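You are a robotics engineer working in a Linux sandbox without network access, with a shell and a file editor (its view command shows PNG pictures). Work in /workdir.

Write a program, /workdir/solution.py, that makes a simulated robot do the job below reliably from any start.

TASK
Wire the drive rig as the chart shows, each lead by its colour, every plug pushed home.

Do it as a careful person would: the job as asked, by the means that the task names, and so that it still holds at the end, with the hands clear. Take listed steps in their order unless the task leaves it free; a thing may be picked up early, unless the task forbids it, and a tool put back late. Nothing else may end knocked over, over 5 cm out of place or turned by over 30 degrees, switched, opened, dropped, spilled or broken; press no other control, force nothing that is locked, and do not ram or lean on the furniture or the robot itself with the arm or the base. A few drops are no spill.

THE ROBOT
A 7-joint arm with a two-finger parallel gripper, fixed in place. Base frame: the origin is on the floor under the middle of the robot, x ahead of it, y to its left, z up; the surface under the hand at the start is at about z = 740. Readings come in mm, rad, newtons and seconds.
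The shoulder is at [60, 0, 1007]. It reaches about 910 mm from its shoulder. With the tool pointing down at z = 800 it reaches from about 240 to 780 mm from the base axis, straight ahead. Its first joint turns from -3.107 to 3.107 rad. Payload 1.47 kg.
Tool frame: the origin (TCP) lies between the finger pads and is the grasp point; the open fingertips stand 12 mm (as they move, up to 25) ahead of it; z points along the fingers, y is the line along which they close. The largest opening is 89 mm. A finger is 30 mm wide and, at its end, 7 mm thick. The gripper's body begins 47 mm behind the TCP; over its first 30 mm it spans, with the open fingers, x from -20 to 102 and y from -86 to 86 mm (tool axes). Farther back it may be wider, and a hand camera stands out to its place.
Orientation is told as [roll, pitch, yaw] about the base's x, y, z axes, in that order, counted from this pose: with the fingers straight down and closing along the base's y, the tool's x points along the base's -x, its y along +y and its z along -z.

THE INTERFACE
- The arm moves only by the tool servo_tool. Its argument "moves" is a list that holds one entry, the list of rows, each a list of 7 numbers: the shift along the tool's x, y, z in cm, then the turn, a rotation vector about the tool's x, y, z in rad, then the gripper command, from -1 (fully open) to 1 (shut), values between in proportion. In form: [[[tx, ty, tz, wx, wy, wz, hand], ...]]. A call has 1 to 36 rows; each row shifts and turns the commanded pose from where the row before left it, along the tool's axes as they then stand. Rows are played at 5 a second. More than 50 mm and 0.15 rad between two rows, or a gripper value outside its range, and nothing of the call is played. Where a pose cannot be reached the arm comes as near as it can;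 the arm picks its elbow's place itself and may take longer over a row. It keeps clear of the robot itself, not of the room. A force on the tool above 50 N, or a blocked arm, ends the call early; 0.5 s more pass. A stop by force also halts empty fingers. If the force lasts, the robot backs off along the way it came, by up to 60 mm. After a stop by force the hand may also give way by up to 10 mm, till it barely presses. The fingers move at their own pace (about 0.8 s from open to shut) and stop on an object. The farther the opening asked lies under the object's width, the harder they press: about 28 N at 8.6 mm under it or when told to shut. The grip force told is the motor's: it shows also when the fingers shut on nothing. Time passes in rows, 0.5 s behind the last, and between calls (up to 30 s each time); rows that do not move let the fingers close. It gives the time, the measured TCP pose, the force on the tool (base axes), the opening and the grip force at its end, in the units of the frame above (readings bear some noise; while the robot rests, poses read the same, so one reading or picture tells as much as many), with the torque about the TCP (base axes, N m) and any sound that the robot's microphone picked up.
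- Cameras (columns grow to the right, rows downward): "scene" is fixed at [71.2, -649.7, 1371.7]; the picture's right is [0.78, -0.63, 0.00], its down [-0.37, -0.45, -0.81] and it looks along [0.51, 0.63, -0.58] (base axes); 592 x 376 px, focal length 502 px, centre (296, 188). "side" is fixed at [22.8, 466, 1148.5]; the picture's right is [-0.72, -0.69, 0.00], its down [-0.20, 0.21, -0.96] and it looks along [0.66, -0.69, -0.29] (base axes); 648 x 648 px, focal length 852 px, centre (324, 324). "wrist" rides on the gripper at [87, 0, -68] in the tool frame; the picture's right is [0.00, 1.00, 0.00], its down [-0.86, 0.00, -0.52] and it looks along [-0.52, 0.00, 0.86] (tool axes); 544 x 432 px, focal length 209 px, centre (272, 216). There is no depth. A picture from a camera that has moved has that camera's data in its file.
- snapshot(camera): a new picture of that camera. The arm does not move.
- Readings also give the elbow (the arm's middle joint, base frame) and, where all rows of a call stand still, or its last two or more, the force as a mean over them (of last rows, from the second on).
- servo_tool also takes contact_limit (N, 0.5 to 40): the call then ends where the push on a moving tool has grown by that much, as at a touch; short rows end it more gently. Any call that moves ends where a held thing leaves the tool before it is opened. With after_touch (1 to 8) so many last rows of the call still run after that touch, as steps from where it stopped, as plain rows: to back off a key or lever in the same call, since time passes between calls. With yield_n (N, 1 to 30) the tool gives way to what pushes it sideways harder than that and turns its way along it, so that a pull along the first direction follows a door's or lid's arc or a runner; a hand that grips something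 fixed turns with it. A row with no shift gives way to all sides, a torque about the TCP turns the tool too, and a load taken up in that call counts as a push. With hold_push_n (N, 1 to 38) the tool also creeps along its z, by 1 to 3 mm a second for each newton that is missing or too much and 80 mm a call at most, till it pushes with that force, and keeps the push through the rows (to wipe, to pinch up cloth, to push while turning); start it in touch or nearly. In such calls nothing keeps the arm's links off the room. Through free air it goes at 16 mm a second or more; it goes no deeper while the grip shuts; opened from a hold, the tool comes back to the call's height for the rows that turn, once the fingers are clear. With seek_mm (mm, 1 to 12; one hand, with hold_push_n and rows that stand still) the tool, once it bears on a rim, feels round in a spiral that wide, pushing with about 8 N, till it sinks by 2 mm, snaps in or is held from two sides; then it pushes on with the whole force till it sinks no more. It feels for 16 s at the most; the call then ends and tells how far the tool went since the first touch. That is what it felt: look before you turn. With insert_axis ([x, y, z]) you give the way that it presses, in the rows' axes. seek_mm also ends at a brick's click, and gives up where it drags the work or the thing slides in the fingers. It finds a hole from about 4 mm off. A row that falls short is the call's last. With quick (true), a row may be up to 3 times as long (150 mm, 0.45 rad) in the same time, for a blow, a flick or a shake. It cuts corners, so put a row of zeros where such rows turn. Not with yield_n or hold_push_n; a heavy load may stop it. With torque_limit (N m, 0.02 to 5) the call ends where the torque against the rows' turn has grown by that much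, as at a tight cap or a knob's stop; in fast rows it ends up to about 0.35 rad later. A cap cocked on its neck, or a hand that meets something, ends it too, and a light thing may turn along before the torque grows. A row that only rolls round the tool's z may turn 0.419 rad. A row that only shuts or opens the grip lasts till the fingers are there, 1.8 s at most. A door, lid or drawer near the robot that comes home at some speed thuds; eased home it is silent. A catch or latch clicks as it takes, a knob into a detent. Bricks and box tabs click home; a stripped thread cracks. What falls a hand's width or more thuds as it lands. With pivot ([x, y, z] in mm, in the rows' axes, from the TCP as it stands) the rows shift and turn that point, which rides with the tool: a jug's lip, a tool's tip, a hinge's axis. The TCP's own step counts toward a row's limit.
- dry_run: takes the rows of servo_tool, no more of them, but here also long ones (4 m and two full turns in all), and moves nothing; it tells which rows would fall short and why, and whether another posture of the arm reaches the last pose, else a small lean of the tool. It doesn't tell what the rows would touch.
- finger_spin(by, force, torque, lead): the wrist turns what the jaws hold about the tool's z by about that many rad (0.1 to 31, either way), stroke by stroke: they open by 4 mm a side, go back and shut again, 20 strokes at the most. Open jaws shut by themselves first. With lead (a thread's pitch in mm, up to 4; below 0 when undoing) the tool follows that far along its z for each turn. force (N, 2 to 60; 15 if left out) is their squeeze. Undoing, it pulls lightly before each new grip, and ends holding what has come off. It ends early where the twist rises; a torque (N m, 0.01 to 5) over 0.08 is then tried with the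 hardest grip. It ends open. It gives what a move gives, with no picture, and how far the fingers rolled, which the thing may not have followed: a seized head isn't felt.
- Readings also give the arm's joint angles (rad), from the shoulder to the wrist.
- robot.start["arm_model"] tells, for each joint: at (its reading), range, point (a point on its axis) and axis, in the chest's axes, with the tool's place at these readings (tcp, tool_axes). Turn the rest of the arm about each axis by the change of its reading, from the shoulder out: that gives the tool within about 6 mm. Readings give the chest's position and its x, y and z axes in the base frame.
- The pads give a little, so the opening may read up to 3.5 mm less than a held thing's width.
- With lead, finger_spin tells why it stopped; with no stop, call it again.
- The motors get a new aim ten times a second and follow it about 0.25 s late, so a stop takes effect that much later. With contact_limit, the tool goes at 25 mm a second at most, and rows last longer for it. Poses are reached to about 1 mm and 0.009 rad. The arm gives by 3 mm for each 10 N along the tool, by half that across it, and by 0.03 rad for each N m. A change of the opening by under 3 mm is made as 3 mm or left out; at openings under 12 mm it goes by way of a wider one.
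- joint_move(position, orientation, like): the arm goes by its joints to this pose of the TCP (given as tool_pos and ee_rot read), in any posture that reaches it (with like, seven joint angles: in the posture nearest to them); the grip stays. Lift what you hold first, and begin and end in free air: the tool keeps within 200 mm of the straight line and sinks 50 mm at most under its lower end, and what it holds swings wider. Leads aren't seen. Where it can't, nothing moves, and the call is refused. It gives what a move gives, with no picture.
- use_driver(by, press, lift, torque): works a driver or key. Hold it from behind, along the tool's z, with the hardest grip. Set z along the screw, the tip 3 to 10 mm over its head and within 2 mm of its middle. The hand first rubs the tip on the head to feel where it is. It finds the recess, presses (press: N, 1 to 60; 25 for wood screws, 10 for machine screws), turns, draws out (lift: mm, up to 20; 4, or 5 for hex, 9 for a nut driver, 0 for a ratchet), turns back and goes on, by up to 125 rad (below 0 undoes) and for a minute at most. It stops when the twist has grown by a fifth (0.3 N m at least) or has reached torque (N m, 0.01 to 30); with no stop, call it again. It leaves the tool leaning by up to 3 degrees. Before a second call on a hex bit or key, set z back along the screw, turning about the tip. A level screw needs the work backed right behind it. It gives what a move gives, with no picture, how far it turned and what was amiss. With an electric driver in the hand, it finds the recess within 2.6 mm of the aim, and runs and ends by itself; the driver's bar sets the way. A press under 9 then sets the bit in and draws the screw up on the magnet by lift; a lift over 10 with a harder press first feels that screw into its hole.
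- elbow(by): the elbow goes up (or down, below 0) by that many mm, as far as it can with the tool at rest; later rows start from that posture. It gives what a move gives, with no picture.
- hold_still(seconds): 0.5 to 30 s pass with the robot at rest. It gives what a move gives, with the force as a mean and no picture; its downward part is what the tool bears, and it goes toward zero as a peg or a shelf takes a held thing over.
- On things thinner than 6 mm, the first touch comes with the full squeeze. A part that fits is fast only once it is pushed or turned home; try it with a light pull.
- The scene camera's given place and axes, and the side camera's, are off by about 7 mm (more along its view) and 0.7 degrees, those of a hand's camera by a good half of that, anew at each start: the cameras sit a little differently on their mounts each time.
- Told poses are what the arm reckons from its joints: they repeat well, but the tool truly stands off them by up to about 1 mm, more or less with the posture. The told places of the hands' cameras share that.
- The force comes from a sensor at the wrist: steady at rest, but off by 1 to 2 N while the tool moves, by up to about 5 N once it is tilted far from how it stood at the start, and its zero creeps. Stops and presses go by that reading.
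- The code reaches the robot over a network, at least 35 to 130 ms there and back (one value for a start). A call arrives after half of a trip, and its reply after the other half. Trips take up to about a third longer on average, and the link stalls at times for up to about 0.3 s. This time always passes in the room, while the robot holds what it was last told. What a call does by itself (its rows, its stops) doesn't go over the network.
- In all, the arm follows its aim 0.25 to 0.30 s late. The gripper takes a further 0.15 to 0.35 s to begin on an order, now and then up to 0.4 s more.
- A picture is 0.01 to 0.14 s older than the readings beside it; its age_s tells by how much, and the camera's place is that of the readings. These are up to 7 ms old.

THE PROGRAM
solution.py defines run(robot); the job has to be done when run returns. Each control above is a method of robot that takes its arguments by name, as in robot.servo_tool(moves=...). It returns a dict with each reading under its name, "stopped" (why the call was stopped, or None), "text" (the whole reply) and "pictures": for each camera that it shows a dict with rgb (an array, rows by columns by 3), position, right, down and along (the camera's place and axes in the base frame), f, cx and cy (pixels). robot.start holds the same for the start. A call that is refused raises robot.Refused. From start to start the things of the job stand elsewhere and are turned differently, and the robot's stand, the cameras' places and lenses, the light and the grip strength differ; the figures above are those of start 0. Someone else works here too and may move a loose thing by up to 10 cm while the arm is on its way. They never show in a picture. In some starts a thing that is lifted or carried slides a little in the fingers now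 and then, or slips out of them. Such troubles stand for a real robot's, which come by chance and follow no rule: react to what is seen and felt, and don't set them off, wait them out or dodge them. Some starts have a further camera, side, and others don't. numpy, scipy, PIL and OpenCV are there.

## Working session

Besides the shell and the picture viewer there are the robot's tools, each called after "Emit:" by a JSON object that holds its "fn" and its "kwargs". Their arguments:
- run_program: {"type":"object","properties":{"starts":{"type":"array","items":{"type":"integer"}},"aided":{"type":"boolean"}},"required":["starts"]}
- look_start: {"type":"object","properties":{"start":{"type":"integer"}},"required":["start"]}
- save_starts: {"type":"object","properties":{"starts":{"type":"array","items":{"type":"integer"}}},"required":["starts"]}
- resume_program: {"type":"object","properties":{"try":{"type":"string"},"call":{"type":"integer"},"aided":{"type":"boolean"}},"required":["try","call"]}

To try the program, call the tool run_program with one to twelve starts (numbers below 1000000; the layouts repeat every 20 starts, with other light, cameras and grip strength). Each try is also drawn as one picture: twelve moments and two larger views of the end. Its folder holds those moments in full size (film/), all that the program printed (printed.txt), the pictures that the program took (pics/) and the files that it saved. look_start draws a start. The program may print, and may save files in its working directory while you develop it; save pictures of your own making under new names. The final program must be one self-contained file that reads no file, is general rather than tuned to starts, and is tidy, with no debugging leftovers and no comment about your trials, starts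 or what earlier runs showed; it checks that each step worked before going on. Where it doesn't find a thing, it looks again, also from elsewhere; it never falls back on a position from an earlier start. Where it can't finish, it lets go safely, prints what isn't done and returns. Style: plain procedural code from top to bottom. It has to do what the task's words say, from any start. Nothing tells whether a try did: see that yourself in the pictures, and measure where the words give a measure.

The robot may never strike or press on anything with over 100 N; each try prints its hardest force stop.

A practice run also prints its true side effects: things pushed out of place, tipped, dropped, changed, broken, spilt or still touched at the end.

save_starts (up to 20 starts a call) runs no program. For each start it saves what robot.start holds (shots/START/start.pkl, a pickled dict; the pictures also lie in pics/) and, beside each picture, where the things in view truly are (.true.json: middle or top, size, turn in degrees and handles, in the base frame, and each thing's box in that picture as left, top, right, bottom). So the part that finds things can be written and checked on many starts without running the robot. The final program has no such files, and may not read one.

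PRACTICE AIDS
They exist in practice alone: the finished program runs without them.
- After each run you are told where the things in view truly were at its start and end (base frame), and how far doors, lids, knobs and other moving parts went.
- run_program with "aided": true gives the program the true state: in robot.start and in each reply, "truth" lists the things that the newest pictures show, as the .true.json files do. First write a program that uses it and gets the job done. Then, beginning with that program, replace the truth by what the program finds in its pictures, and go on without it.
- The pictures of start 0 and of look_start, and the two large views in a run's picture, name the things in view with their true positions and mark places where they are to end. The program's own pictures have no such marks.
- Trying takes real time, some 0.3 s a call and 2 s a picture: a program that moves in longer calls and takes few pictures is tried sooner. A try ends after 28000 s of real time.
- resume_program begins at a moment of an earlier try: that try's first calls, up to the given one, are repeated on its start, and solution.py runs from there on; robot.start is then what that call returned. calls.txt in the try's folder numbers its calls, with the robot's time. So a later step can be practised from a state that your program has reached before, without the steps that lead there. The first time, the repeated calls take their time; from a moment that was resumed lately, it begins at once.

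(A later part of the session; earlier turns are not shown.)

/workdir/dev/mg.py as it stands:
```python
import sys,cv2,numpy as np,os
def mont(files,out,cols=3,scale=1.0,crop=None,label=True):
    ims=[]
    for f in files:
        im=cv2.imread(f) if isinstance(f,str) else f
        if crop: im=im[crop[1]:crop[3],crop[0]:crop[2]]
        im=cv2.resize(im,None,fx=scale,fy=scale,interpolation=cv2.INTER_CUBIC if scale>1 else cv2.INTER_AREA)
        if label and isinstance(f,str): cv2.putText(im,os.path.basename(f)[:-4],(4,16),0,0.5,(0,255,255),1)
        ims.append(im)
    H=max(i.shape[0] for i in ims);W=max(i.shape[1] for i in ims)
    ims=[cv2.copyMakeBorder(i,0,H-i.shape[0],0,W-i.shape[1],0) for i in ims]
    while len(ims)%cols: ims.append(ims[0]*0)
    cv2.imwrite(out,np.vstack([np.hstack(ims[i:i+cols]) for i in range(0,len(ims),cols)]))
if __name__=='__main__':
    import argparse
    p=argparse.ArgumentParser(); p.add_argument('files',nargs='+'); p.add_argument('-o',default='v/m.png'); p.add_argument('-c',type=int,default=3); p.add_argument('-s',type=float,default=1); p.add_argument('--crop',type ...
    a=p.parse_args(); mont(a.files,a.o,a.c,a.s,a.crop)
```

```bash
cd /workdir && cat src/f_grasp.py src/g_job.py; cat dev/wrap.py dev/mk.sh
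```

```text
# ---------------------------------------------------------------- finding and gripping a plug

def hand_points(opening):
    """Points on the outside of the hand and wrist, in the tool's frame."""
    half = opening / 2
    boxes = [((-15, side * half, top), (15, side * (half + out), bottom)) for side in (-1, 1)
             for out, top, bottom in ((7, 13, FINGER_TIP), (12, -12, 13), (25, -24, -12))]
    boxes += [((-10, -half - 39, -33), (10, half + 39, -24)), ((-10, -half - 52, -60), (10, half + 52, -33)),
              ((-26, -52, -100), (26, 52, -45)), ((-37, -52, -160), (37, 52, -100)),
              ((-56, -25, -125), (-26, 25, -82)), ((76, -14, -103), (110, 14, -60)),
              ((26, -14, -150), (100, 14, -95)), ((-45, -45, -300), (45, 45, -160))]
    points = []
    for low, high in np.array(boxes, float):
        spacing = 7 if high[2] > -50 else 14
        solid = grid(*(np.linspace(a, b, int(abs(b - a) / spacing) + 2) for a, b in zip(low, high)))
        points.append(solid[(np.isclose(solid, low) | np.isclose(solid, high)).any(1)])
    return np.concatenate(points)


def clearance(job, tool, points, but=None):
    """How far these points of the hand stay from the rig, its plugs (but one), the chart and the table."""
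    local = apply(inv(job.rig) @ tool, points)
    plugs = [seat(name)[:3, 3] + [[-14, -10, -7], [12, 10, 7]] for name in job.plugged - {but}]
    room = min(box_distance(local, [*UNITS, *plugs]).min(), local[points[:, 2] < 0, 2].min() - 3)
    if job.chart is not None:
        room = min(room, box_distance(apply(inv(job.chart) @ tool, points), job.chart_box).min() - 3)
    return room


def reachable(job, path):
    """Whether the arm can follow a path that begins at the tool."""
    reply = job.robot.dry_run(moves=[rows_along(job, path[:-1:len(path) // 30 + 1] + path[-1:])])
    return "short by" not in reply["text"]


def look_closely(job, point):
    """Two near views of a point, from well apart."""
    hand, options = hand_points(32), []
    lens = inv(job.lens.tool) @ job.lens.camera
    for yaw, tilt, way, height in product((np.pi, np.pi / 2, -np.pi / 2), (0, 0.35), range(8), (165, 205, 250)):
        tool = job.rig @ hand_pose((0, 0, 0), yaw) @ pose(angles=(0, tilt, 0))
        eye = point + [65 * np.cos(way * np.pi / 4), 65 * np.sin(way * np.pi / 4), height]
        tool[:3, 3] = eye - tool[:3, :3] @ lens[:3, 3]
        around = point + grid([-18, 18], [-18, 18], [0])
        pixels = to_pixels(job.lens, apply(inv(tool @ lens), around))
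        if within_reach(tool) and (pixels > 20).all() and (pixels < job.lens.centre * [1.9, 1.1]).all():
            local = apply(inv(job.rig), np.r_[[eye], around])
            covered = hidden(local[0], local[1:][box_distance(local[1:], UNITS) > 0], UNITS).sum()
            if clearance(job, tool, hand) > 20:
                options.append((tool, unit(eye - point), yaw, 0.002 * height + 0.2 * covered + 0.05 * (yaw != np.pi)))
    pair = min(combinations(options, 2), default=[], key=lambda two: (
        two[0][3] + two[1][3] + 0.1 * (two[0][2] != two[1][2]) - 1.5 * norm(two[0][1] - two[1][1])))
    return [look_from(job, tool) for tool, *_ in sorted(pair, key=lambda one: norm(one[0][:3, 3] - job.tool[:3, 3]))]


def find_plug(job, colour):
    """A loose plug of this colour, the one nearest the rig first, and the views that show it."""
    stations = [job.rig @ hand_pose((x, y, 200), np.pi, (0, lean, 0))
                for x, lean in ((-105, 0), (70, -0.35)) for y in (-350, -140, 130, 350)]
    stations += [job.rig @ hand_pose((-20, y, 230), 0.6) for y in (-150, 150)]
    last_seen = job.last_seen.get(colour, job.rig[:3, 3])
    for station in sorted(stations, key=lambda tool: norm(tool[:2, 3] + job.rig[:2, 0] * 50 - last_seen[:2])):
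        spots = spot_plugs(job, [look_from(job, station)], colour)
        for spot in sorted(spots, key=lambda point: box_distance(apply(inv(job.rig), point), UNITS))[:3]:
            views = look_closely(job, spot)
            nearby = [point for point in spot_plugs(job, views, colour) if norm(point - spot) < 130] if views else []
            for point in sorted(nearby, key=lambda point: norm(point - spot))[:3]:
                plug, match = fit_loose_plug(job, views, colour, point)
                if match > GOOD_MATCH:
                    job.last_seen[colour] = plug[:3, 3]
                    find_chart(job, views)
                    return plug, views
    return None, []


def upright(colour, plug):
    """The same plug described with a broad face up; a round plug has four of them."""
    turns = np.arange(0, 4, 1 if colour == "red" else 2) * np.pi / 2
    return max((plug @ pose(angles=(turn, 0, 0)) for turn in turns), key=lambda frame: frame[2, 2])


def home_pose(job, name, held):
    """Where the tool stands when the plug that it holds is home."""
    return job.rig @ seat(name) @ inv(held)


def fits_in(job, colour, name, held):
    """Whether the hand has room to push the plug well into its socket, held as it is."""
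    tool = shifted(home_pose(job, name, held), -0.4 * nose_length(colour) * job.rig[:3, 0])
    return within_reach(tool) and clearance(job, tool, hand_points(BODY[colour][1] + 9), name) > 1


def plan_grasps(job, colour, name, plug):
    """Grips on a plug that keep the hand clear, best first: (cost, tool pose, opening)."""
    options = []
    for face in range(4):
        turned = plug @ pose(angles=(face * np.pi / 2, 0, 0))
        if turned[2, 2] < 0.3 and abs(plug[2, 0]) < 0.7:
            continue
        width, height = BODY[colour][1:] if face % 2 == 0 else BODY[colour][:0:-1]
        sides = apply(turned, grid(np.linspace(-11, 11, 12), [-width / 2, width / 2], np.linspace(-6, 6, 13) * height / 14))
        for roll, pitch, back in product(np.arange(-6, 7) * 0.087, np.arange(-8, 9) * 0.087, (5, 9)):
            opening = width + 10 + 8 * abs(roll)
            tool = turned @ pose((-back, 0, 0), (np.pi + roll, 0, 0)) @ pose(angles=(0, pitch, 0)) @ pose((0, 0, -18))
            tips = apply(tool, grid([-15, 15], [-opening / 2 - 7, opening / 2 + 7], [FINGER_TIP]))
            lean = np.arccos(-tool[2, 2])
            if lean < 0.8:
                tool = tool @ pose((0, 0, min(0, tips[:, 2].min() - job.rig[2, 3] - 1) / np.cos(lean)))
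                local = apply(inv(tool), sides)
                cover = ((abs(local[:, 0]) < 15) & (local[:, 2] < FINGER_TIP)).mean()
                cost = (roll / 0.12) ** 2 + (pitch / 0.35) ** 2 + lean ** 2 + 5 * (1 - cover)
                if cover > 0.25 and within_reach(tool) and within_reach(shifted(tool, (0, 0, 50))):
                    options.append((cost, tool, opening, face % 2 == 0 or colour == "red"))
    grasps = []
    for cost, tool, opening, right_way in sorted(options, key=lambda option: option[0]):
        if len(grasps) >= 5 and cost > grasps[4][0]:
            break
        hand, above = hand_points(opening), tool @ pose((0, 0, -20))
        room = min(clearance(job, each, hand) for each in (tool, above, shifted(above, (0, 0, 45))))
        if room > 1.5:
            usable = right_way and fits_in(job, colour, name, held_pose(colour, tool, plug))
            grasps.append((cost + (max(0, 8 - room) / 2.5) ** 2 + 15 * (not usable), tool, opening))
            grasps.sort(key=lambda grasp: grasp[0])
    return grasps[:5]


def held_pose(colour, tool, plug):
    """The plug's pose in the tool's frame, with a broad face toward the hand."""
    flip = pose(angles=(np.pi, 0, 0))
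    return flip @ upright(colour, flip @ inv(tool) @ plug)


def holding(job, colour):
    return job.grip == 1 and min(BODY[colour][1:]) - 3 < job.reading["gripper_width"] < BODY[colour][1] + 6


def shut(job):
    set_opening(job, 0)


def let_go(job, colour):
    """Open a little and draw the fingers back along themselves."""
    set_opening(job, BODY[colour][1] + 10)
    move(job, job.tool @ pose((-1.5, 0, -30)), 10)


def pick_up(job, colour, name, plug, views):
    """Grip the plug after a last look at it; return its pose in the tool's frame, or None."""
    for last_look in (True, False):
        for _, tool, opening in plan_grasps(job, colour, name, plug):
            above = tool @ pose((0, 0, -20))
            lookout = shifted(above, (0, 0, 25))
            approach = route(job, lookout, TRAVEL_HEIGHT, 30) if last_look else path_between(job.tool, lookout, 10)
            if reachable(job, approach + [above, tool]):
                break
        else:
            return None
        job.grip = 1 - 2 * opening / FULL_OPENING
        if not follow(job, approach):
            return None
        if last_look:
            view = look(job)
            plug, match = fit_loose_plug(job, views + [view], colour, plug[:3, 3])
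            if plug_matcher(job, [view], colour)(plug[None])[0] < 0.7 * GOOD_MATCH:
                return None
    if not settle(job, above, 6):
        return None
    move(job, tool, 3, 5)
    if norm(job.tool[:3, 3] - tool[:3, 3]) > 5:
        return None
    shut(job)
    if not holding(job, colour):
        let_go(job, colour)
        return None
    held = held_pose(colour, job.tool, plug)
    held[1, 3] = 0
    return held


# ---------------------------------------------------------------- plugging in

def gap_to_panel(job, colour, name):
    """How far the plug in this socket stands out, seen from above; None if there is none."""
    view = look_from(job, job.rig @ hand_pose((-110, SOCKETS[name][0], 130), np.pi))
    match = plug_matcher(job, [view], colour)

    def score(numbers):
        doubt = np.square(numbers[:, 1:] / [1.5, 1]).sum(1)
        return match(job.rig @ seat(name) @ pose(numbers * [-1, 1, 1])) - 0.03 * doubt

    tries = grid(np.arange(-1, nose_length(colour), 0.5), [-1, 0, 1], [0])
    best, quality = climb(score, tries[np.argsort(-score(tries))[:2]], (0.5, 0.5, 0.5), 12, 30)
    return best[0] if quality > 0.5 * GOOD_MATCH else None


def pushing_force(job):
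    return -np.dot(job.reading["contact_force"], job.rig[:3, 0])


def push_home(job, colour, home):
    """Push the plug in, harder step by step, until it snaps; then ease off. True if it snapped."""
    way, snapped = job.rig[:3, 0], False
    ahead = max(0, (home[:3, 3] - job.tool[:3, 3]) @ way) + 1
    for _ in range(8):
        move(job, shifted(job.tool, ahead * way), 1, 30)
        snapped = "snap" in str(job.reading.get("heard"))
        beyond = (job.tool[:3, 3] - home[:3, 3]) @ way
        if snapped or pushing_force(job) > 34 or beyond > 4 or not holding(job, colour):
            break
        ahead = 1.5 + 4 * bool(job.reading["stopped"])
    move(job, shifted(job.tool, -0.15 * max(0, pushing_force(job) - 2) * way), 1)
    return snapped


def insert(job, colour, name, held):
    """Bring the held plug into its socket: 'home' if it snapped, 'in' if it went in at all, else None."""
    home, way, nose = home_pose(job, name, held), job.rig[:3, 0], nose_length(colour)
    ready = shifted(home, -(nose + 4) * way)

    def depth():
        return nose + (job.tool[:3, 3] - home[:3, 3]) @ way

    if not settle(job, ready, 10):
        return None
    move(job, shifted(job.tool, (4 + 0.6 * nose) * way), 1, 10)
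    if depth() < 0.6 * nose - 2.5 and holding(job, colour):
        move(job, shifted(job.tool, -2 * way), 1)
        note(job, job.robot.servo_tool(moves=[[[0, 0, 0, 0, 0, 0, job.grip]] * 3], hold_push_n=14, seek_mm=6,
                                       insert_axis=(way @ job.tool[:3, :3]).tolist()))
        if "snap" in str(job.reading.get("heard")):
            return "home"
        if depth() < 0.6 * nose - 2.5:
            move(job, shifted(job.tool, -12 * way), 3)
            return None
    return "home" if push_home(job, colour, home) else "in"


def carry(job, colour, goal):
    """Carry the held plug over whatever is in the way, without straining its cord."""
    behind = max(apply(inv(job.rig), frame[:3, 3])[0] for frame in (job.tool, goal)) > -35
    for height, limit in ((CARRY_HEIGHT if behind else 95, 8), (CARRY_HEIGHT + 40, 14)):
        if follow(job, route(job, goal, height, 10), limit) or not holding(job, colour):
            break
    return holding(job, colour) and norm(job.tool[:3, 3] - goal[:3, 3]) < 10


def lay_down(job, colour, name, held):
    """Put the held plug down flat in front of its socket."""
    plug = job.rig @ pose((-80, SOCKETS[name][0], 7))
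    tool = plug @ inv(held)
    if carry(job, colour, shifted(tool, (0, 0, 30))):
        move(job, tool, 3, 4)
    job.last_seen[colour] = job.tool[:3, 3]
    let_go(job, colour)


def fetch_and_insert(job, colour, name):
    """One go at bringing a loose plug into this socket; gives what insert gives."""
    plug, views = find_plug(job, colour)
    held = None if plug is None else pick_up(job, colour, name, plug, views)
    if held is None:
        return None
    move(job, job.tool @ pose((0, 0, -20)), 5, 8)
    for _ in range(2):
        before = shifted(home_pose(job, name, held), -(nose_length(colour) + 24) * job.rig[:3, 0] + [0, 0, 25])
        if not fits_in(job, colour, name, held) or not carry(job, colour, before):
            break
        held, match = fit_held_plug(job, look(job), colour, held)
        if not fits_in(job, colour, name, held):
            break
        result = insert(job, colour, name, held)
        if result:
            let_go(job, colour)
            return result
    if holding(job, colour):
        lay_down(job, colour, name, held)
    return None


def press_in(job, colour, name, gap):
    """Grip a plug that stands out of its socket by this gap and push it home."""
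    home = home_pose(job, name, pose((7, 0, 16), (np.pi, 0, 0)))
    tool = shifted(home, -gap * job.rig[:3, 0])
    set_opening(job, BODY[colour][1] + 10)
    snapped = False
    if travel(job, shifted(tool, (0, 0, 40))) and move(job, tool, 4, 6):
        shut(job)
        snapped = holding(job, colour) and push_home(job, colour, home)
    let_go(job, colour)
    return "home" if snapped else "in"


def connect(job, colour, name, result=None):
    """Work on one socket until a plug of this colour is seen to be home in it."""
    presses = 0
    for _ in range(6):
        result = result or fetch_and_insert(job, colour, name)
        gap = gap_to_panel(job, colour, name) if result else None
        if gap is None:
            result = None
        elif gap < 2 and (result == "home" or presses):
            job.plugged.add(name)
            return
        else:
            result = press_in(job, colour, name, gap)
            presses += 1


def new_job(robot):
    job = SimpleNamespace(robot=robot, grip=-1.0, mount_error=np.eye(4), colour_cast=np.zeros(2),
                          rig=pose((0, 0, TABLE_Z)), chart=None, plugged=set(), last_seen={})
    note(job, robot.start)
    return job


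def measure_scene(job):
    """Find the rig, calibrate the camera on it, and note the chart and the leads."""
    if not find_rig(job):
        return False
    views = survey(job)
    calibrate(job, views)
    job.rig, match = fit_sockets(job, views[:4])
    job.lens = views[0]
    measure_colour_cast(job, views, apply(job.rig, grid(range(-150, 220, 10), range(-300, 400, 10), [0])))
    find_chart(job, views[4:])
    for colour in WIRING:
        spots = [spot for view in views for spot in spot_plugs(job, [view], colour)]
        if spots:
            job.last_seen[colour] = np.median(spots, 0)
    return match > 0.25


def run(robot):
    job = new_job(robot)
    if not (measure_scene(job) or measure_scene(job)):
        print("Not done: the rig was not found, so nothing is wired.")
        return
    set_opening(job, 30)
    for colour, names in WIRING.items():
        for name in names:
            connect(job, colour, name)
    travel(job, job.rig @ hand_pose((-60, 0, 260), np.pi))
    missing = [f"{colour} into {name}" for colour, names in WIRING.items() for name in names if name not in job.plugged]
    print("Not done: " + ", ".join(missing) + "." if missing else "All four leads are plugged in.")


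# ================================================================ development logging
import pickle as _pickle, traceback as _tb, time as _time
_LOG = []
class _Proxy:
    def __init__(s, r):
        s._r = r; s.start = r.start; s.Refused = r.Refused; _LOG.append(('start', {}, _strip(r.start)))
    def __getattr__(s, n):
        f = getattr(s._r, n)
        def g(**k):
            r = f(**k); _LOG.append((n, k, _strip(r))); return r
        return g
def _strip(r):
    r = dict(r)
    r['pictures'] = {c: {k: v for k, v in p.items() if k != 'rgb'} for c, p in r.get('pictures', {}).items()}
    return r
def _trace(name):
    f = globals()[name]
    def g(*a, **k):
        n0 = len(_LOG); r = f(*a, **k)
        keep = lambda x: [v if isinstance(v, (str, int, float, tuple, bool, np.bool_, type(None))) or (isinstance(v, np.ndarray) and v.size < 100) else ([getattr(q, 'n', None) for q in v] if isinstance(v, list) else getattr(v, 'n', None)) for v in x]
        if name == 'make_view': r.n = len(_LOG) - 1; return r
        _LOG.append(('#' + name, dict(args=keep(a), n0=n0), keep([r])[0])); return r
    globals()[name] = g
for _n in ['make_view', 'spot_rig', 'fit_sockets', 'calibrate', 'find_chart', 'fit_plug', 'fit_loose_plug', 'fit_held_plug', 'plan_grasps', 'reachable', 'press_in', 'pick_up', 'insert', 'push_home', 'lay_down', 'gap_to_panel', 'find_plug', 'carry']:
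    if _n in globals(): _trace(_n)
_JOB = []
_new_job = new_job
def new_job(robot):
    j = _new_job(robot); _JOB.append(j); return j
_run = run
def run(robot):
    try:
        _run(_Proxy(robot))
    except Exception:
        print(_tb.format_exc())
    finally:
        j = {k: v for k, v in vars(_JOB[0]).items() if k not in ('robot', 'reading', 'lens')} if _JOB else {}
        _pickle.dump((_LOG, j), open('log.pkl', 'wb'))
        print('cpu', round(_time.process_time()), 'calls', sum(l[0][0] != '#' for l in _LOG), 'pics', sum(l[0] == 'snapshot' for l in _LOG))
cd /workdir; cat src/[a-g]_*.py > dev/cur.py; cat dev/cur.py dev/wrap.py > solution.py
```

```bash
cd /workdir && cat dev/an.py dev/det.py dev/rd.py; ls runs; ls runs/008_start0; python3 dev/an.py 008_start0 | head -120
```

```text
import sys; sys.path.insert(0,'dev')
from rd import *
def tp(r,col,near):
    T=[t for t in r.get('truth') or [] if t['name']==col+' plug']
    return min(T,key=lambda t:norm(t['centre']-near)) if T else None
def cmp(T,t,col):
    if t is None: return 'no truth'
    n=pose_numbers(T); d=T[:3,3]-OFF[col]*T[:3,0]-t['centre']
    return f"err {d.round(1)} T(yaw {t['yaw']+90:.0f} tilt {t['tilt']} z {t['foot_top_z']})"
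def report(run,verbose=1):
    L,j=pickle.load(open(f'runs/{run}/log.pkl','rb')); rig=j['rig']; clock=0; last=None; snap=None; I=inv(rig); job=SimpleNamespace()
    print(run,'rig',pose_numbers(rig).round(3)[[0,1,2,5]],'cal',pose_numbers(j['mount_error']).round(3))
    clocks=[]
    for i,(n,a,r) in enumerate(L):
        if n[0]!='#':
            clock=r.get('clock',clock)
            if 'tool_pos' in r: note(job,r)
            if n=='snapshot': snap=r
            if n=='servo_tool' and verbose and (r['stopped'] or r.get('heard') or 'hold_push_n' in a or any('reach' in k for k in r)):
                print(f"      [{i}] {'SEEK' if 'hold_push_n' in a else ''} lim {a.get('contact_limit')} at {apply(I,r['tool_pos']).round(1)} F {r['contact_force']} w {r['gripper_width']} {str(r['stopped'])[:50]} | {r.get('heard','')} {r.get('the tool went since the first touch','')} {'OUT OF REACH' if any('reach' in k for k in r) else ''}")
        clocks.append(clock)
        if n[0]!='#': continue
        A=a['args']; dt=f"t={clock:.0f}(+{clock-clocks[a['n0']-1]:.0f})"
        if n=='#fit_loose_plug':
            T,m=r; q=pose_numbers(I@T); print(f"  loose {A[2]} {len(A[1])}v {q[:3].round(0)} rpy {np.degrees(q[3:]).round(0)} m {m:.2f}",cmp(T,tp(snap,A[2],T[:3,3]),A[2]))
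        elif n=='#fit_held_plug':
            H,m=r; F=pose(angles=(np.pi,0,0)); q=pose_numbers(H@F); e=pose_numbers(A[3]@F); T=job.tool@H
            print(f"  held {q[:3].round(1)} {np.degrees(q[3:]).round(0)} exp {e[:3].round(1)} {np.degrees(e[3:]).round(0)} m {m:.2f} w {job.reading['gripper_width']}",cmp(T,tp(snap,A[2],T[:3,3]),A[2]))
        elif n=='#gap_to_panel': print(f"  GAP {A[2]} {r if r is None else round(r,1)} {dt}")
        elif n in('#insert','#carry','#lay_down','#press_in'): print(f"  {n[1:]} {r} {dt}")
        elif n=='#pick_up': print(f"  pick {r is not None} w {job.reading['gripper_width']} lean {np.degrees(yaw_and_lean(job.tool)[1][:2]).round(0)} {dt}")
        elif n=='#find_plug': print(f"  find {A[1]} {r[0] is not None} {dt}")
        elif n=='#reachable' and not r: print('  unreachable',L[i-1][2]['text'][:150])
        elif n=='#fit_sockets': print('  sockets',round(r[1],2),dt)
if __name__=='__main__':
    for run in sys.argv[1:]: report(run)
import sys; sys.path.insert(0,'dev')
from rd import *
run=sys.argv[1]; L,j=pickle.load(open(f'runs/{run}/log.pkl','rb')); I=inv(j['rig']); job=SimpleNamespace()
for rg in sys.argv[2:]:
    a,b=map(int,rg.split('-')); call=0
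    for i,(n,k,r) in enumerate(L):
        call+= n[0]!='#' and i>0
        if a<=i<=b:
            if n=='servo_tool':
                M=np.array(k['moves'][0]); print(i,f'c{call}',len(M),'d',(M[:,:3].sum(0)*10).round(1),'g',round(M[-1,6],2),'lim',k.get('contact_limit'),'seek' if 'seek_mm' in k else '','->',apply(I,r['tool_pos']).round(1),np.degrees(r['ee_rot']).round(1),'F',r['contact_force'],'w',r['gripper_width'],'t',r['clock'],(r['stopped'] or '')[:75],r.get('heard',''))
            else: print(i,f'c{call}',n)
    print()
import sys,pickle,glob,cv2,numpy as np; sys.path.insert(0,'dev')
from cur import *
from mg import mont
np.set_printoptions(suppress=True,precision=3,linewidth=200)
def read(run):
    """job, log, and views by log index"""
    L,j=pickle.load(open(f'runs/{run}/log.pkl','rb'))
    job=new_job(SimpleNamespace(start=L[0][2])); vars(job).update(j)
    files=[f for f in sorted(glob.glob(f'runs/{run}/pics/*_wrist.png'),key=lambda f:int(f.split('/')[-1].split('_')[0]))][1:]
    V={}; k=0
    for i,(n,a,r) in enumerate(L):
        if n[0]=='#': continue
        if 'tool_pos' in r: note(job,r)
        if n=='snapshot' and 'wrist' in r['pictures']:
            p=dict(r['pictures']['wrist']); p['rgb']=cv2.imread(files[k])[...,::-1]; v=make_view(job,p); v.file=files[k]; v.truth=r.get('truth'); v.n=i; v.width=job.reading['gripper_width']; V[i]=v; k+=1
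    return job,L,V
def bgr(v): return np.ascontiguousarray(v.rgb[...,::-1]).astype(np.uint8)
def overlay(v,colour,T,s=5,half=36,centre=None,gam=0.75):
    c=np.round(project(v,T[:3,3] if centre is None else centre)).astype(int)
    im=cv2.getRectSubPix(bgr(v),(2*half+1,2*half+1),(float(c[0]),float(c[1])))
    im=cv2.resize(im,None,fx=s,fy=s,interpolation=cv2.INTER_CUBIC); im=(255*(im/255.)**gam).astype(np.uint8)
    eye=apply(inv(T),v.camera[:3,3])
    for lo,hi in plug_boxes(colour):
        P=grid(*np.array([lo,hi]).T); U=(project(v,apply(T,P))-c+half+.5)*s-.5
        for i in range(8):
            for b in(1,2,4):
                if i&b: continue
                vis=any((eye[a]>hi[a] if i&(4>>a) else eye[a]<lo[a]) for a in range(3) if (4>>a)!=b)
                if vis: cv2.line(im,tuple(np.int32(U[i]*16)),tuple(np.int32(U[i|b]*16)),(255,0,255),1,cv2.LINE_AA,4)
    return im
def truth_plugs(L,colour,upto=None):
    out=[]
    for n,a,r in L[:upto]:
        if n[0]!='#':
            for t in r.get('truth') or []:
                if t['name']==colour+' plug' and not any(norm(np.array(t['centre'])-c['centre'])<2 for c in out): out.append(t)
    return out
OFF={'blue':-2,'green':-2,'orange':-0.5,'red':0.5}
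def true_centre(t,colour):
    a=np.radians(t['yaw']+90); return np.array(t['centre'])+OFF[colour]*np.array([np.cos(a),np.sin(a),0])
002_start0
003_start0
004_start0
005_start0
006_start0
007_start0
007_start1
007_start2
008_start0
calls.txt
film
film.png
log.pkl
pics
printed.txt
solution.py
008_start0 rig [ 559.224 -175.062  740.683   -0.002] cal [ 0.874 -3.857  4.64  -0.003 -0.004  0.008]
  sockets 0.47 t=28(+0)
  loose blue 2v [-48.  71.   7.] rpy [ -0.   3. -77.] m 1.59 err [-0.   0.2  0.9] T(yaw -77 tilt 90 z [740.0, 754.0])
  find blue True t=45(+9)
  loose blue 3v [-48.  71.   7.] rpy [ -0.   3. -77.] m 1.48 err [-0.   0.2  1. ] T(yaw -77 tilt 90 z [740.0, 754.0])
  pick True w 15.9 lean [ -9. -17.] t=67(+22)
  carry True t=80(+12)
  held [ 4.5  0.8 27.3] [ -5. -17.   2.] exp [ 5.2  0.  27.5] [-15. -15.  -0.] m 1.02 w 15.9 err [-1.1  0.1  1.1] T(yaw -3 tilt 93 z [798.0, 815.0])
      [56]  lim 10 at [-37. 309.  66.] F [-1.1, 0.3, 0.1] w 15.7 stopped in row 12: the force on the tool changed b |   
      [58] SEEK lim None at [-30.5 306.7  71.5] F [-0.4, -0.1, -1.6] w 15.1 stopped in row 3: it sank and bears again, or is h |  [6.3, -2.3, 5.0] 
      [65]  lim 30 at [-23.  306.9  69. ] F [-16.7, -0.5, 3.1] w 15.1 None | snap  
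  insert home t=114(+34)
  GAP speed OUT 1.5 t=120(+2)
  loose blue 2v [-121.   61.    7.] rpy [ -0.   1. -87.] m 1.48 err [-0.2 -0.9  0.3] T(yaw 93 tilt 90 z [740.0, 754.0])
  find blue True t=128(+8)
  loose blue 3v [-121.   61.    7.] rpy [ -0.   1. -87.] m 1.39 err [-0.2 -0.7  0.6] T(yaw 93 tilt 90 z [740.0, 754.0])
  pick True w 15.1 lean [1. 0.] t=147(+19)
  carry True t=154(+6)
  held [ 4.2  0.3 19.8] [-0. -1.  0.] exp [ 5.   0.  19.7] [-0.  0.  0.] m 1.25 w 15.1 err [ 0.3 -0.3  0.1] T(yaw 179 tilt 90 z [801.0, 815.0])
      [106] SEEK lim None at [-21.3  41.1  61. ] F [-1.6, 0.9, -0.6] w 14.9 stopped in row 3: it sank and bears again, or is h |  [4.0, -0.6, 0.0] 
      [109]  lim 30 at [-17.2  41.1  61.2] F [-11.0, 1.1, 4.1] w 14.9 None | snap  
  insert home t=179(+25)
  GAP drive SPEED 0.9 t=185(+2)
  loose orange 2v [-55. -73.   7.] rpy [  0.   1. 113.] m 1.76 err [-1.  -0.9  0.4] T(yaw 113 tilt 90 z [740.0, 754.0])
  find orange True t=192(+7)
  loose orange 3v [-55. -73.   7.] rpy [ -0.   1. 113.] m 1.61 err [-0.8 -0.9  0.5] T(yaw 113 tilt 90 z [740.0, 754.0])
  pick True w 21.3 lean [-11. -15.] t=213(+21)
  carry True t=224(+9)
  held [ 7.9 -0.4 25.4] [ 8. 14. -0.] exp [ 9.1  0.  24.4] [10. 15. -0.] m 1.19 w 20.8 err [-2.1 -0.3 -0.2] T(yaw -1 tilt 91 z [800.0, 814.0])
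      [150] SEEK lim None at [ -17.5 -226.6   68.8] F [-10.5, 5.3, 2.5] w 20.5 None |  [5.3, -1.3, 1.8] 
  insert in t=262(+38)
  GAP motor POWER 1.8 t=268(+2)
      [174]  lim 30 at [ -19.  -228.8   58.7] F [-9.7, 2.5, 4.1] w 20.0 None | snap  
  press_in home t=287(+19)
  GAP motor POWER -1.5 t=289(+2)
  loose orange 2v [-98. -97.   7.] rpy [  0.   1. 108.] m 1.75 err [-0.  -1.   0.3] T(yaw 109 tilt 90 z [740.0, 754.0])
  find orange True t=296(+6)
  loose orange 3v [-98. -97.   7.] rpy [  1.   1. 109.] m 1.62 err [ 0.1 -1.   0.4] T(yaw 109 tilt 90 z [740.0, 754.0])
  pick True w 20.0 lean [-1.  0.] t=316(+20)
  carry True t=324(+6)
  held [ 3.7  0.1 20.3] [-0. -2. -0.] exp [ 5.4  0.  19.5] [ 0. -0.  0.] m 1.57 w 20.0 err [-1.6 -0.3 -0.5] T(yaw 1 tilt 90 z [800.0, 814.0])
      [218] SEEK lim None at [-17.1 -84.   61.5] F [-1.5, 0.3, -2.3] w 20.0 stopped in row 3: it sank and bears again, or is h | snap [6.4, 0.6, 1.0] 
  insert home t=348(+24)
  GAP drive MOTOR -0.3 t=353(+2)
  loose green 2v [167. -53.   7.] rpy [ 1.  1. 57.] m 1.30 err [-0.4  0.7  0.2] T(yaw 56 tilt 90 z [740.0, 754.0])
  find green True t=360(+7)
  loose green 3v [167. -53.   7.] rpy [ 1.  1. 57.] m 1.20 err [-0.5  0.7  0.4] T(yaw 56 tilt 90 z [740.0, 754.0])
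  pick True w 15.1 lean [-1.  1.] t=378(+18)
  carry True t=396(+16)
  held [ 4.8  0.2 19.1] [-1. -2. -0.] exp [ 4.7  0.  19.1] [0. 0. 0.] m 1.15 w 15.1 err [ 1.3 -0.2  1.1] T(yaw 0 tilt 91 z [799.0, 814.0])
      [259] SEEK lim None at [-19.7 -42.6  60.8] F [-6.8, -0.5, 0.3] w 15.1 None |  [6.2, -0.4, 0.5] 
      [261]  lim 30 at [-16.8 -42.2  60.9] F [-9.2, 0.2, 1.0] w 15.1 None | snap  
  insert home t=428(+32)
  GAP drive ENC -0.1 t=434(+2)
  loose green 2v [200. -69.  12.] rpy [-31.  12.  19.] m 1.39 err [ 0.2  0.3 -0.6] T(yaw 28 tilt 75 z [737.0, 768.0])
  find green True t=445(+11)
  loose green 3v [200. -69.  12.] rpy [-30.  13.  18.] m 1.30 err [ 0.1  0.4 -0.7] T(yaw 28 tilt 75 z [737.0, 768.0])
  pick True w 15.1 lean [-28.  -8.] t=462(+17)
  carry True t=481(+18)
  held [ 4.3 -0.3 23.9] [  0. -14.   0.] exp [ 4.9  0.  23.9] [ -0. -10.  -0.] m 1.15 w 15.1 err [-1.  -0.2 -0.6] T(yaw 0 tilt 87 z [800.0, 817.0])
      [305]  lim 30 at [ -22.6 -181.4   63.3] F [-10.4, 1.9, 1.7] w 15.1 None | snap  
  insert home t=497(+16)
  GAP motor ENC -1.8 t=503(+2)
  loose red 2v [118.  81.   7.] rpy [   0.    3. -104.] m 1.46 err [-0.5  0.8  0.8] T(yaw 255 tilt 90 z [740.0, 754.0])
  find red True t=513(+10)
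  loose red 3v [118.  80.   7.] rpy [   0.    1. -106.] m 1.43 err [-0.8  0.3  0.6] T(yaw 255 tilt 90 z [740.0, 754.0])
  pick True w 15.9 lean [-5. 16.] t=532(+20)
  carry True t=547(+13)
  held [ 3.3 -0.9 27.2] [ 10. -11.  -2.] exp [ 4.  0. 27.] [ 15. -10.  -0.] m 1.43 w 15.9 err [-1.6 -0.2  0. ] T(yaw 1 tilt 91 z [800.0, 815.0])
      [347] SEEK lim None at [-24.7  89.5  70.9] F [-11.9, 13.5, 4.2] w 15.1 None |  [3.3, 1.3, 3.6] 
      [350]  lim 30 at [-20.   88.9  69.7] F [-17.0, 13.9, 4.7] w 15.1 None | snap  
  insert home t=578(+30)
  GAP drive POWER 1.0 t=584(+2)
  loose red 2v [143. 131.   8.] rpy [  3.   4. -71.] m 1.48 err [-0.7  0.6  0.5] T(yaw -71 tilt 86 z [739.0, 757.0])
  find red True t=593(+9)
  loose red 3v [143. 132.   8.] rpy [ -2.   5. -72.] m 1.44 err [-0.7  0.8  0.5] T(yaw -71 tilt 86 z [739.0, 757.0])
  pick True w 15.1 lean [4. 4.] t=608(+15)
      [383]  lim 8 at [  1.7 164.4 135.6] F [3.1, 3.1, -1.7] w 15.1 stopped in row 25: the force on the tool changed b |   
      [384]  lim 14 at [-18.  168.3 173.2] F [-0.5, 0.3, -0.2] w 15.1 stopped in row 8: the force on the tool changed by |   
  carry False t=623(+14)
  carry True t=630(+7)
      [388]  lim 4 at [-85.3 170.8  27.5] F [-0.7, 0.2, 0.1] w 15.1 stopped in row 11: the force on the tool changed b |   
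  lay_down None t=636(+13)
  loose red 2v [-81. 167.  13.] rpy [-66. -18.   1.] m 1.56 err [-0.4  0.9  0.1] T(yaw 7 tilt 105 z [737.0, 768.0])
  find red True t=643(+7)
  loose red 3v [-82. 166.  11.] rpy [ 26. -11.   1.] m 1.47 err [-1.2  0.4 -1. ] T(yaw 7 tilt 105 z [737.0, 768.0])
  pick True w 15.1 lean [26.  0.] t=659(+15)
  carry True t=665(+5)
  held [ 5.5 -0.2 23. ] [ 1.  8. -0.] exp [ 5.7  0.  23. ] [ 0. 10.  0.] m 1.24 w 15.1 err [-1.8  0.  -0.2] T(yaw 0 tilt 94 z [799.0, 817.0])
      [424] SEEK lim None at [-20.3 171.5  63.3] F [-2.5, -0.2, -0.3] w 15.1 stopped in row 3: it sank and bears again, or is h |  [1.8, 0.2, -0.3] 
      [428]  lim 30 at [-16.2 171.4  63.3] F [-18.9, 1.5, 9.1] w 14.9 None | snap  
  insert home t=689(+24)
  GAP supply 24 V 2.1 t=695(+2)
  press_in in t=720(+25)
  GAP supply 24 V 0.8 t=722(+2)
```

View /workdir/start0/pics/000_scene.png

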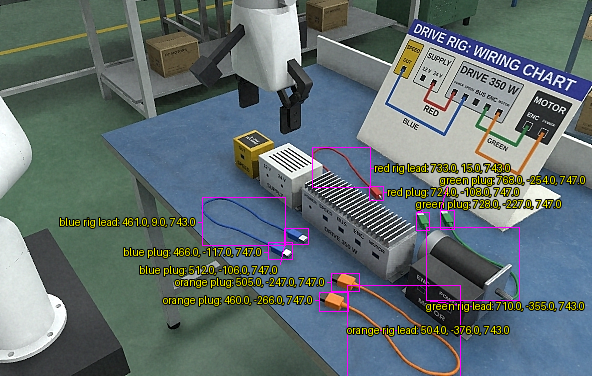

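```bash
cd /workdir && python3 dev/det.py 008_start0 36-72 100-114 144-178 | cut -c1-220; ls -la --time-style=full-iso runs/007_start*/ | head -40
```

```text
36 c27 18 d [ 50.5 -71.1  35.1] g 0.39 lim None  -> [-62.   83.   75.8] [-15.    6.7  99.9] F [0.2, 0.1, -0.1] w 26.5 t 53.6  
37 c28 snapshot
38 c28 #fit_loose_plug
39 c28 #plan_grasps
40 c29 dry_run
41 c29 #reachable
42 c30 2 d [ 0.2  0.1 -1. ] g 0.39 lim None  -> [-62.5  82.7  77.3] [-15.2  11.5  99.3] F [0.2, 0.4, 0.0] w 26.5 t 60.0  
43 c31 4 d [-5.3  6.3 24.2] g 0.39 lim 6  -> [-61.6  83.   51.6] [-15.2  11.4  98.8] F [0.2, 0.0, -0.1] w 26.5 t 61.8  
44 c32 2 d [ 0.   0.7 -0.4] g 0.39 lim 6  -> [-62.8  83.   51.9] [-14.5  11.4  99. ] F [0.2, 0.3, -0.1] w 26.5 t 62.9  
45 c33 8 d [ 0.1 -0.5 20.3] g 0.39 lim 5  -> [-56.3  80.4  32.1] [-15.1  11.4  98.9] F [0.2, 0.5, 0.0] w 26.5 t 65.1  
46 c34 3 d [0. 0. 0.] g 1.0 lim None  -> [-56.2  80.4  32.4] [-15.2  11.5  98.9] F [0.7, 0.5, 1.0] w 15.9 t 66.8  
47 c34 #pick_up
48 c35 5 d [  0.  -0. -20.] g 1.0 lim 8  -> [-62.5  82.8  51.5] [-15.1  11.4  98.9] F [0.4, 0.2, -0.2] w 15.9 t 68.4  
49 c36 30 d [-131.6 -160.4  -27.9] g 1.0 lim 8  -> [-62.3 304.4  91. ] [-15.6  14.5 176. ] F [0.2, 0.0, -0.1] w 15.9 t 80.1  
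50 c36 #carry
51 c37 snapshot
52 c37 #fit_held_plug
53 c38 5 d [12.3 -0.2 29.3] g 1.0 lim 10  -> [-42.4 310.   66. ] [  -4.2   17.6 -179.8] F [0.2, 0.4, -0.1] w 15.9 t 83.8  
54 c39 2 d [ 0.2  0.4 -0.7] g 1.0 lim 10  -> [-42.2 308.6  67.1] [  -4.6   17.2 -179.9] F [0.5, 0.2, 0.1] w 15.9 t 84.8  
55 c40 2 d [-0.3 -0.9  0.4] g 1.0 lim 10  -> [-42.6 309.9  67.1] [  -4.2   17.6 -179.8] F [0.1, 0.0, -0.6] w 15.9 t 85.9  
56 c41 14 d [11.5  0.3  3.6] g 1.0 lim 10  -> [-37. 309.  66.] [  -4.2   17.  -179.8] F [-1.1, 0.3, 0.1] w 15.7 t 88.9 stopped in row 12: the force on the tool changed by as much as was asked; t 
57 c42 4 d [-1.9 -0.1 -0.6] g 1.0 lim None  -> [-39.  309.8  67. ] [  -4.1   17.3 -179.5] F [-0.1, -1.2, 0.1] w 15.7 t 90.3  
58 c43 3 d [0. 0. 0.] g 1.0 lim None seek -> [-30.5 306.7  71.5] [  -5.    13.4 -178.4] F [-0.4, -0.1, -1.6] w 15.1 t 102.9 stopped in row 3: it sank and bears again, or is held from two sides; the c 
59 c44 8 d [6.4 0.3 1.5] g 1.0 lim 30  -> [-29.9 306.5  71.9] [  -5.    12.6 -178.2] F [-16.2, 0.1, 6.5] w 15.1 t 105.2  
60 c45 3 d [1.5 0.1 0.3] g 1.0 lim 30  -> [-29.8 306.6  71.4] [  -5.    12.4 -178.2] F [-18.5, 0.0, 6.8] w 15.1 t 106.4  
61 c46 3 d [1.5 0.1 0.3] g 1.0 lim 30  -> [-28.8 306.6  70.3] [  -5.1   12.3 -178.2] F [-19.7, -0.4, 6.7] w 15.1 t 107.7  
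62 c47 3 d [1.5 0.1 0.3] g 1.0 lim 30  -> [-28.4 306.6  70.1] [  -5.1   12.2 -178.2] F [-21.1, -0.4, 6.6] w 15.1 t 108.9  
63 c48 3 d [1.5 0.1 0.3] g 1.0 lim 30  -> [-26.9 306.8  69.7] [  -5.1   12.1 -178.2] F [-22.3, -0.5, 6.1] w 15.1 t 110.2  
64 c49 3 d [1.5 0.1 0.3] g 1.0 lim 30  -> [-26.4 306.9  69.7] [  -5.    11.9 -178.2] F [-23.9, -0.7, 6.0] w 15.1 t 111.4  
65 c50 3 d [1.5 0.1 0.3] g 1.0 lim 30  -> [-23.  306.9  69. ] [  -5.1   12.2 -178.4] F [-16.7, -0.5, 3.1] w 15.1 t 112.7  snap
66 c51 4 d [-2.2 -0.1 -0.5] g 1.0 lim None  -> [-23.1 306.9  68.9] [  -5.1   12.4 -178.5] F [-14.2, -0.1, 2.2] w 15.1 t 114.1  
67 c51 #push_home
68 c51 #insert
69 c52 3 d [0. 0. 0.] g 0.44 lim None  -> [-23.1 307.   68.9] [  -5.1   12.5 -178.5] F [-0.3, 0.1, 0.1] w 25.1 t 116.6  
70 c53 5 d [ -1.5  -0.  -30. ] g 0.44 lim None  -> [-25.9 303.8  99.3] [  -5.2   13.3 -178.6] F [0.3, 0.4, 0.0] w 25.1 t 118.3  
71 c54 7 d [-68.9 -14.9 -41.1] g 0.44 lim None  -> [-109.7  310.9  131. ] [   0.3    0.3 -179.9] F [0.2, 0.1, -0.2] w 25.1 t 120.3  
72 c55 snapshot

100 c72 snapshot
101 c72 #fit_held_plug
102 c73 5 d [19.3 -0.1 25.7] g 1.0 lim 10  -> [-34.5  41.7  60.9] [  0.    1.7 179.9] F [0.3, 0.5, -0.1] w 15.1 t 158.2  
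103 c74 2 d [-0.2 -0.4 -0.8] g 1.0 lim 10  -> [-35.2  42.   61.8] [  -0.4    1.3 -179.7] F [0.0, 0.1, -0.3] w 15.1 t 159.3  
104 c75 14 d [12.1  0.1  0.3] g 1.0 lim 10  -> [-26.1  41.9  60.9] [  -0.4    0.9 -179.7] F [-5.8, 0.1, -0.4] w 15.1 t 162.7  
105 c76 4 d [-2. -0. -0.] g 1.0 lim None  -> [-26.4  41.8  60.9] [  -0.4    1.1 -179.7] F [-0.3, 0.2, -3.3] w 15.1 t 164.2  
106 c77 3 d [0. 0. 0.] g 1.0 lim None seek -> [-21.3  41.1  61. ] [  -0.5    0.8 -178.8] F [-1.6, 0.9, -0.6] w 14.9 t 173.6 stopped in row 3: it sank and bears again, or is held from two sides; the c 
107 c78 7 d [5.1 0.1 0.1] g 1.0 lim 30  -> [-21.1  41.1  61.2] [  -0.5    0.3 -178.8] F [-11.9, 1.9, 5.1] w 14.9 t 175.6  
108 c79 3 d [1.5 0.  0. ] g 1.0 lim 30  -> [-21.   41.1  61.2] [  -0.5    0.1 -178.8] F [-15.4, 2.1, 6.3] w 14.9 t 176.9  
109 c80 3 d [1.5 0.  0. ] g 1.0 lim 30  -> [-17.2  41.1  61.2] [  -0.5    0.3 -178.8] F [-11.0, 1.1, 4.1] w 14.9 t 178.1  snap
110 c81 3 d [-1.3 -0.  -0. ] g 1.0 lim None  -> [-17.2  41.1  61.2] [  -0.5    0.3 -178.8] F [-9.1, 1.6, 3.0] w 14.9 t 179.4  
111 c81 #push_home
112 c81 #insert
113 c82 3 d [0. 0. 0.] g 0.44 lim None  -> [-17.3  41.2  61.2] [  -0.5    0.3 -178.8] F [-0.2, 0.1, 0.0] w 24.8 t 181.4  
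114 c83 5 d [ -1.5   0.  -30. ] g 0.44 lim None  -> [-16.7  40.8  90.8] [  -0.5    1.  -178.8] F [0.1, 0.2, -0.4] w 24.8 t 183.1  

144 c102 snapshot
145 c102 #fit_held_plug
146 c103 5 d [25.6 -3.  18.1] g 1.0 lim 10  -> [ -30.5 -224.7   67.5] [  8.6 -13.8 177.5] F [-0.1, 0.8, -0.4] w 20.8 t 227.1  
147 c104 2 d [ 0.2  0.5 -0.8] g 1.0 lim 10  -> [ -29.9 -225.2   68.8] [  8.4 -13.1 177.5] F [-0.1, 0.4, -0.5] w 20.8 t 228.2  
148 c105 13 d [10.9 -0.1 -2.6] g 1.0 lim 10  -> [ -22.9 -225.1   66.9] [  8.2 -13.7 177.5] F [-6.6, 2.8, -0.2] w 20.8 t 231.4  
149 c106 4 d [-1.9  0.   0.5] g 1.0 lim None  -> [ -22.9 -225.1   66.8] [  8.3 -13.5 177.5] F [-3.9, 1.8, -1.4] w 20.8 t 232.9  
150 c107 3 d [0. 0. 0.] g 1.0 lim None seek -> [ -17.5 -226.6   68.8] [  5.2 -15.7 178.1] F [-10.5, 5.3, 2.5] w 20.5 t 250.2  
151 c108 6 d [ 4.2 -0.  -1.2] g 1.0 lim 30  -> [ -17.2 -226.7   68.9] [  4.9 -16.2 178.1] F [-17.6, 8.7, 5.8] w 20.5 t 252.0  
152 c109 3 d [ 1.4 -0.  -0.4] g 1.0 lim 30  -> [ -15.5 -227.1   68.6] [  4.9 -15.8 178.4] F [-18.4, 9.6, 5.8] w 20.5 t 253.2  
153 c110 3 d [ 1.4 -0.  -0.4] g 1.0 lim 30  -> [ -15.5 -227.1   68.6] [  4.9 -15.9 178.4] F [-21.5, 10.5, 7.2] w 20.5 t 254.5  
154 c111 3 d [ 1.4 -0.  -0.4] g 1.0 lim 30  -> [ -15.4 -227.1   68.6] [  4.9 -15.9 178.5] F [-24.8, 11.8, 8.2] w 20.5 t 255.8  
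155 c112 3 d [ 1.4 -0.  -0.4] g 1.0 lim 30  -> [ -15.4 -227.1   68.6] [  4.9 -16.  178.5] F [-28.3, 13.2, 9.4] w 20.5 t 257.0  
156 c113 3 d [ 1.4 -0.  -0.4] g 1.0 lim 30  -> [ -15.3 -227.2   68.6] [  4.9 -16.1 178.6] F [-31.4, 14.4, 10.4] w 20.5 t 258.2  
157 c114 3 d [ 1.4  0.  -0.4] g 1.0 lim 30  -> [ -15.3 -227.2   68.7] [  4.8 -16.2 178.7] F [-37.2, 17.9, 12.7] w 20.5 t 259.5  
158 c115 7 d [-5.1 -0.   1.5] g 1.0 lim None  -> [ -15.4 -227.1   68.6] [  4.8 -15.9 178.6] F [-25.0, 12.2, 8.3] w 20.5 t 261.6  
159 c115 #push_home
160 c115 #insert
161 c116 3 d [0. 0. 0.] g 0.33 lim None  -> [ -15.4 -227.3   69. ] [  4.7 -15.7 178.9] F [-0.4, -0.1, 0.5] w 30.0 t 264.0  
162 c117 5 d [ -1.5   0.  -30. ] g 0.33 lim None  -> [  -9.7 -228.    88.2] [  5.2 -16.7 178.2] F [-14.3, 0.4, -6.8] w 30.0 t 265.7  
163 c118 7 d [-118.7    7.2  -19.1] g 0.33 lim None  -> [-100.7 -225.5  136.1] [  0.1   1.9 179.7] F [-0.1, 0.1, -0.2] w 30.0 t 267.8  
164 c119 snapshot
165 c119 #gap_to_panel
166 c120 3 d [0. 0. 0.] g 0.33 lim None  -> [-100.5 -225.7  136.4] [  0.1   1.9 179.7] F [-0.1, 0.4, -0.2] w 30.0 t 269.2  
167 c121 6 d [79.9  2.7 40.4] g 0.33 lim None  -> [ -21.  -228.3   97.4] [   0.    -0.2 -179.8] F [0.2, 0.1, -0.8] w 30.0 t 271.1  
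168 c122 11 d [-0.2  0.2 39.4] g 0.33 lim 6  -> [ -20.9 -228.4   58.4] [  0.1   0.  179.7] F [0.2, 0.2, -0.1] w 30.0 t 273.9  
169 c123 3 d [0. 0. 0.] g 1.0 lim None  -> [ -20.9 -228.6   58.4] [  0.2   0.1 179.6] F [0.7, -0.5, -0.2] w 20.0 t 275.8  
170 c124 4 d [ 2.4 -0.   0. ] g 1.0 lim 30  -> [ -20.8 -228.7   58.5] [  0.1   0.  179.6] F [-2.6, 0.8, 1.3] w 20.0 t 277.2  
171 c125 3 d [ 1.5 -0.  -0. ] g 1.0 lim 30  -> [ -20.8 -228.7   58.5] [  0.   -0.2 179.6] F [-5.1, 1.5, 2.0] w 20.0 t 278.5  
172 c126 3 d [ 1.5 -0.  -0. ] g 1.0 lim 30  -> [ -20.7 -228.7   58.6] [  0.   -0.3 179.6] F [-7.4, 2.6, 3.4] w 20.0 t 279.7  
173 c127 3 d [ 1.5 -0.  -0. ] g 1.0 lim 30  -> [ -20.4 -228.7   58.6] [  0.   -0.4 179.6] F [-9.9, 2.8, 4.1] w 20.0 t 281.0  
174 c128 3 d [ 1.5 -0.  -0. ] g 1.0 lim 30  -> [ -19.  -228.8   58.7] [  0.   -0.4 179.6] F [-9.7, 2.5, 4.1] w 20.0 t 282.2  snap
175 c129 3 d [-1.2  0.   0. ] g 1.0 lim None  -> [ -19.  -228.8   58.6] [  0.   -0.3 179.6] F [-7.2, 2.1, 3.2] w 20.0 t 283.5  
176 c129 #push_home
177 c130 3 d [0. 0. 0.] g 0.33 lim None  -> [ -19.  -228.9   58.6] [  0.   -0.3 179.6] F [0.1, 0.4, -0.1] w 30.0 t 285.6  
178 c131 5 d [ -1.5   0.  -30. ] g 0.33 lim None  -> [ -15.6 -228.2   88.9] [  0.3   0.  179.5] F [0.2, 0.2, -0.2] w 30.0 t 287.2  

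runs/007_start0/:
total 2008
drwxr-xr-x  4 agent agent    4096 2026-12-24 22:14:11.346469824 +0000 .
drwxr-xr-x 11 agent agent    4096 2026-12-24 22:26:04.814437783 +0000 ..
-rw-r--r--  1 agent agent    2468 1970-01-01 00:00:00.000000000 +0000 calls.txt
drwxr-xr-x  2 agent agent    4096 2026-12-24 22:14:11.334469824 +0000 film
-rw-r--r--  1 agent agent 1654028 1970-01-01 00:00:00.000000000 +0000 film.png
-rw-r--r--  1 agent agent  344935 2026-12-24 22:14:03.271015848 +0000 log.pkl
drwxr-xr-x  2 agent agent    4096 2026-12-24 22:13:25.048642320 +0000 pics
-rw-r--r--  1 agent agent    6912 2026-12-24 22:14:03.271015848 +0000 printed.txt
-rw-r--r--  1 agent agent   24026 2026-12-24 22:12:11.239850077 +0000 solution.py

runs/007_start1/:
total 1648
drwxr-xr-x  4 agent agent    4096 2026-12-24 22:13:35.658471427 +0000 .
drwxr-xr-x 11 agent agent    4096 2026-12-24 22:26:04.814437783 +0000 ..
-rw-r--r--  1 agent agent     712 1970-01-01 00:00:00.000000000 +0000 calls.txt
drwxr-xr-x  2 agent agent    4096 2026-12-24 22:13:35.650471427 +0000 film
-rw-r--r--  1 agent agent 1510958 1970-01-01 00:00:00.000000000 +0000 film.png
-rw-r--r--  1 agent agent  124065 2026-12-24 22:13:28.041586868 +0000 log.pkl
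drwxr-xr-x  2 agent agent    4096 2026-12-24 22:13:28.021838498 +0000 pics
-rw-r--r--  1 agent agent     348 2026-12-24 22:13:28.041586868 +0000 printed.txt
-rw-r--r--  1 agent agent   24026 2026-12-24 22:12:09.999716561 +0000 solution.py

runs/007_start2/:
total 1688
drwxr-xr-x  4 agent agent    4096 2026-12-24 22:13:39.594471250 +0000 .
drwxr-xr-x 11 agent agent    4096 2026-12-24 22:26:04.814437783 +0000 ..
-rw-r--r--  1 agent agent     712 1970-01-01 00:00:00.000000000 +0000 calls.txt
drwxr-xr-x  2 agent agent    4096 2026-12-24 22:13:39.582471250 +0000 film
-rw-r--r--  1 agent agent 1556288 1970-01-01 00:00:00.000000000 +0000 film.png
-rw-r--r--  1 agent agent  121931 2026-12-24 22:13:31.206471626 +0000 log.pkl
drwxr-xr-x  2 agent agent    4096 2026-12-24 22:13:31.186444678 +0000 pics
-rw-r--r--  1 agent agent     325 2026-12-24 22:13:31.206471626 +0000 printed.txt
-rw-r--r--  1 agent agent   24026 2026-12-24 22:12:09.783770753 +0000 solution.py
```

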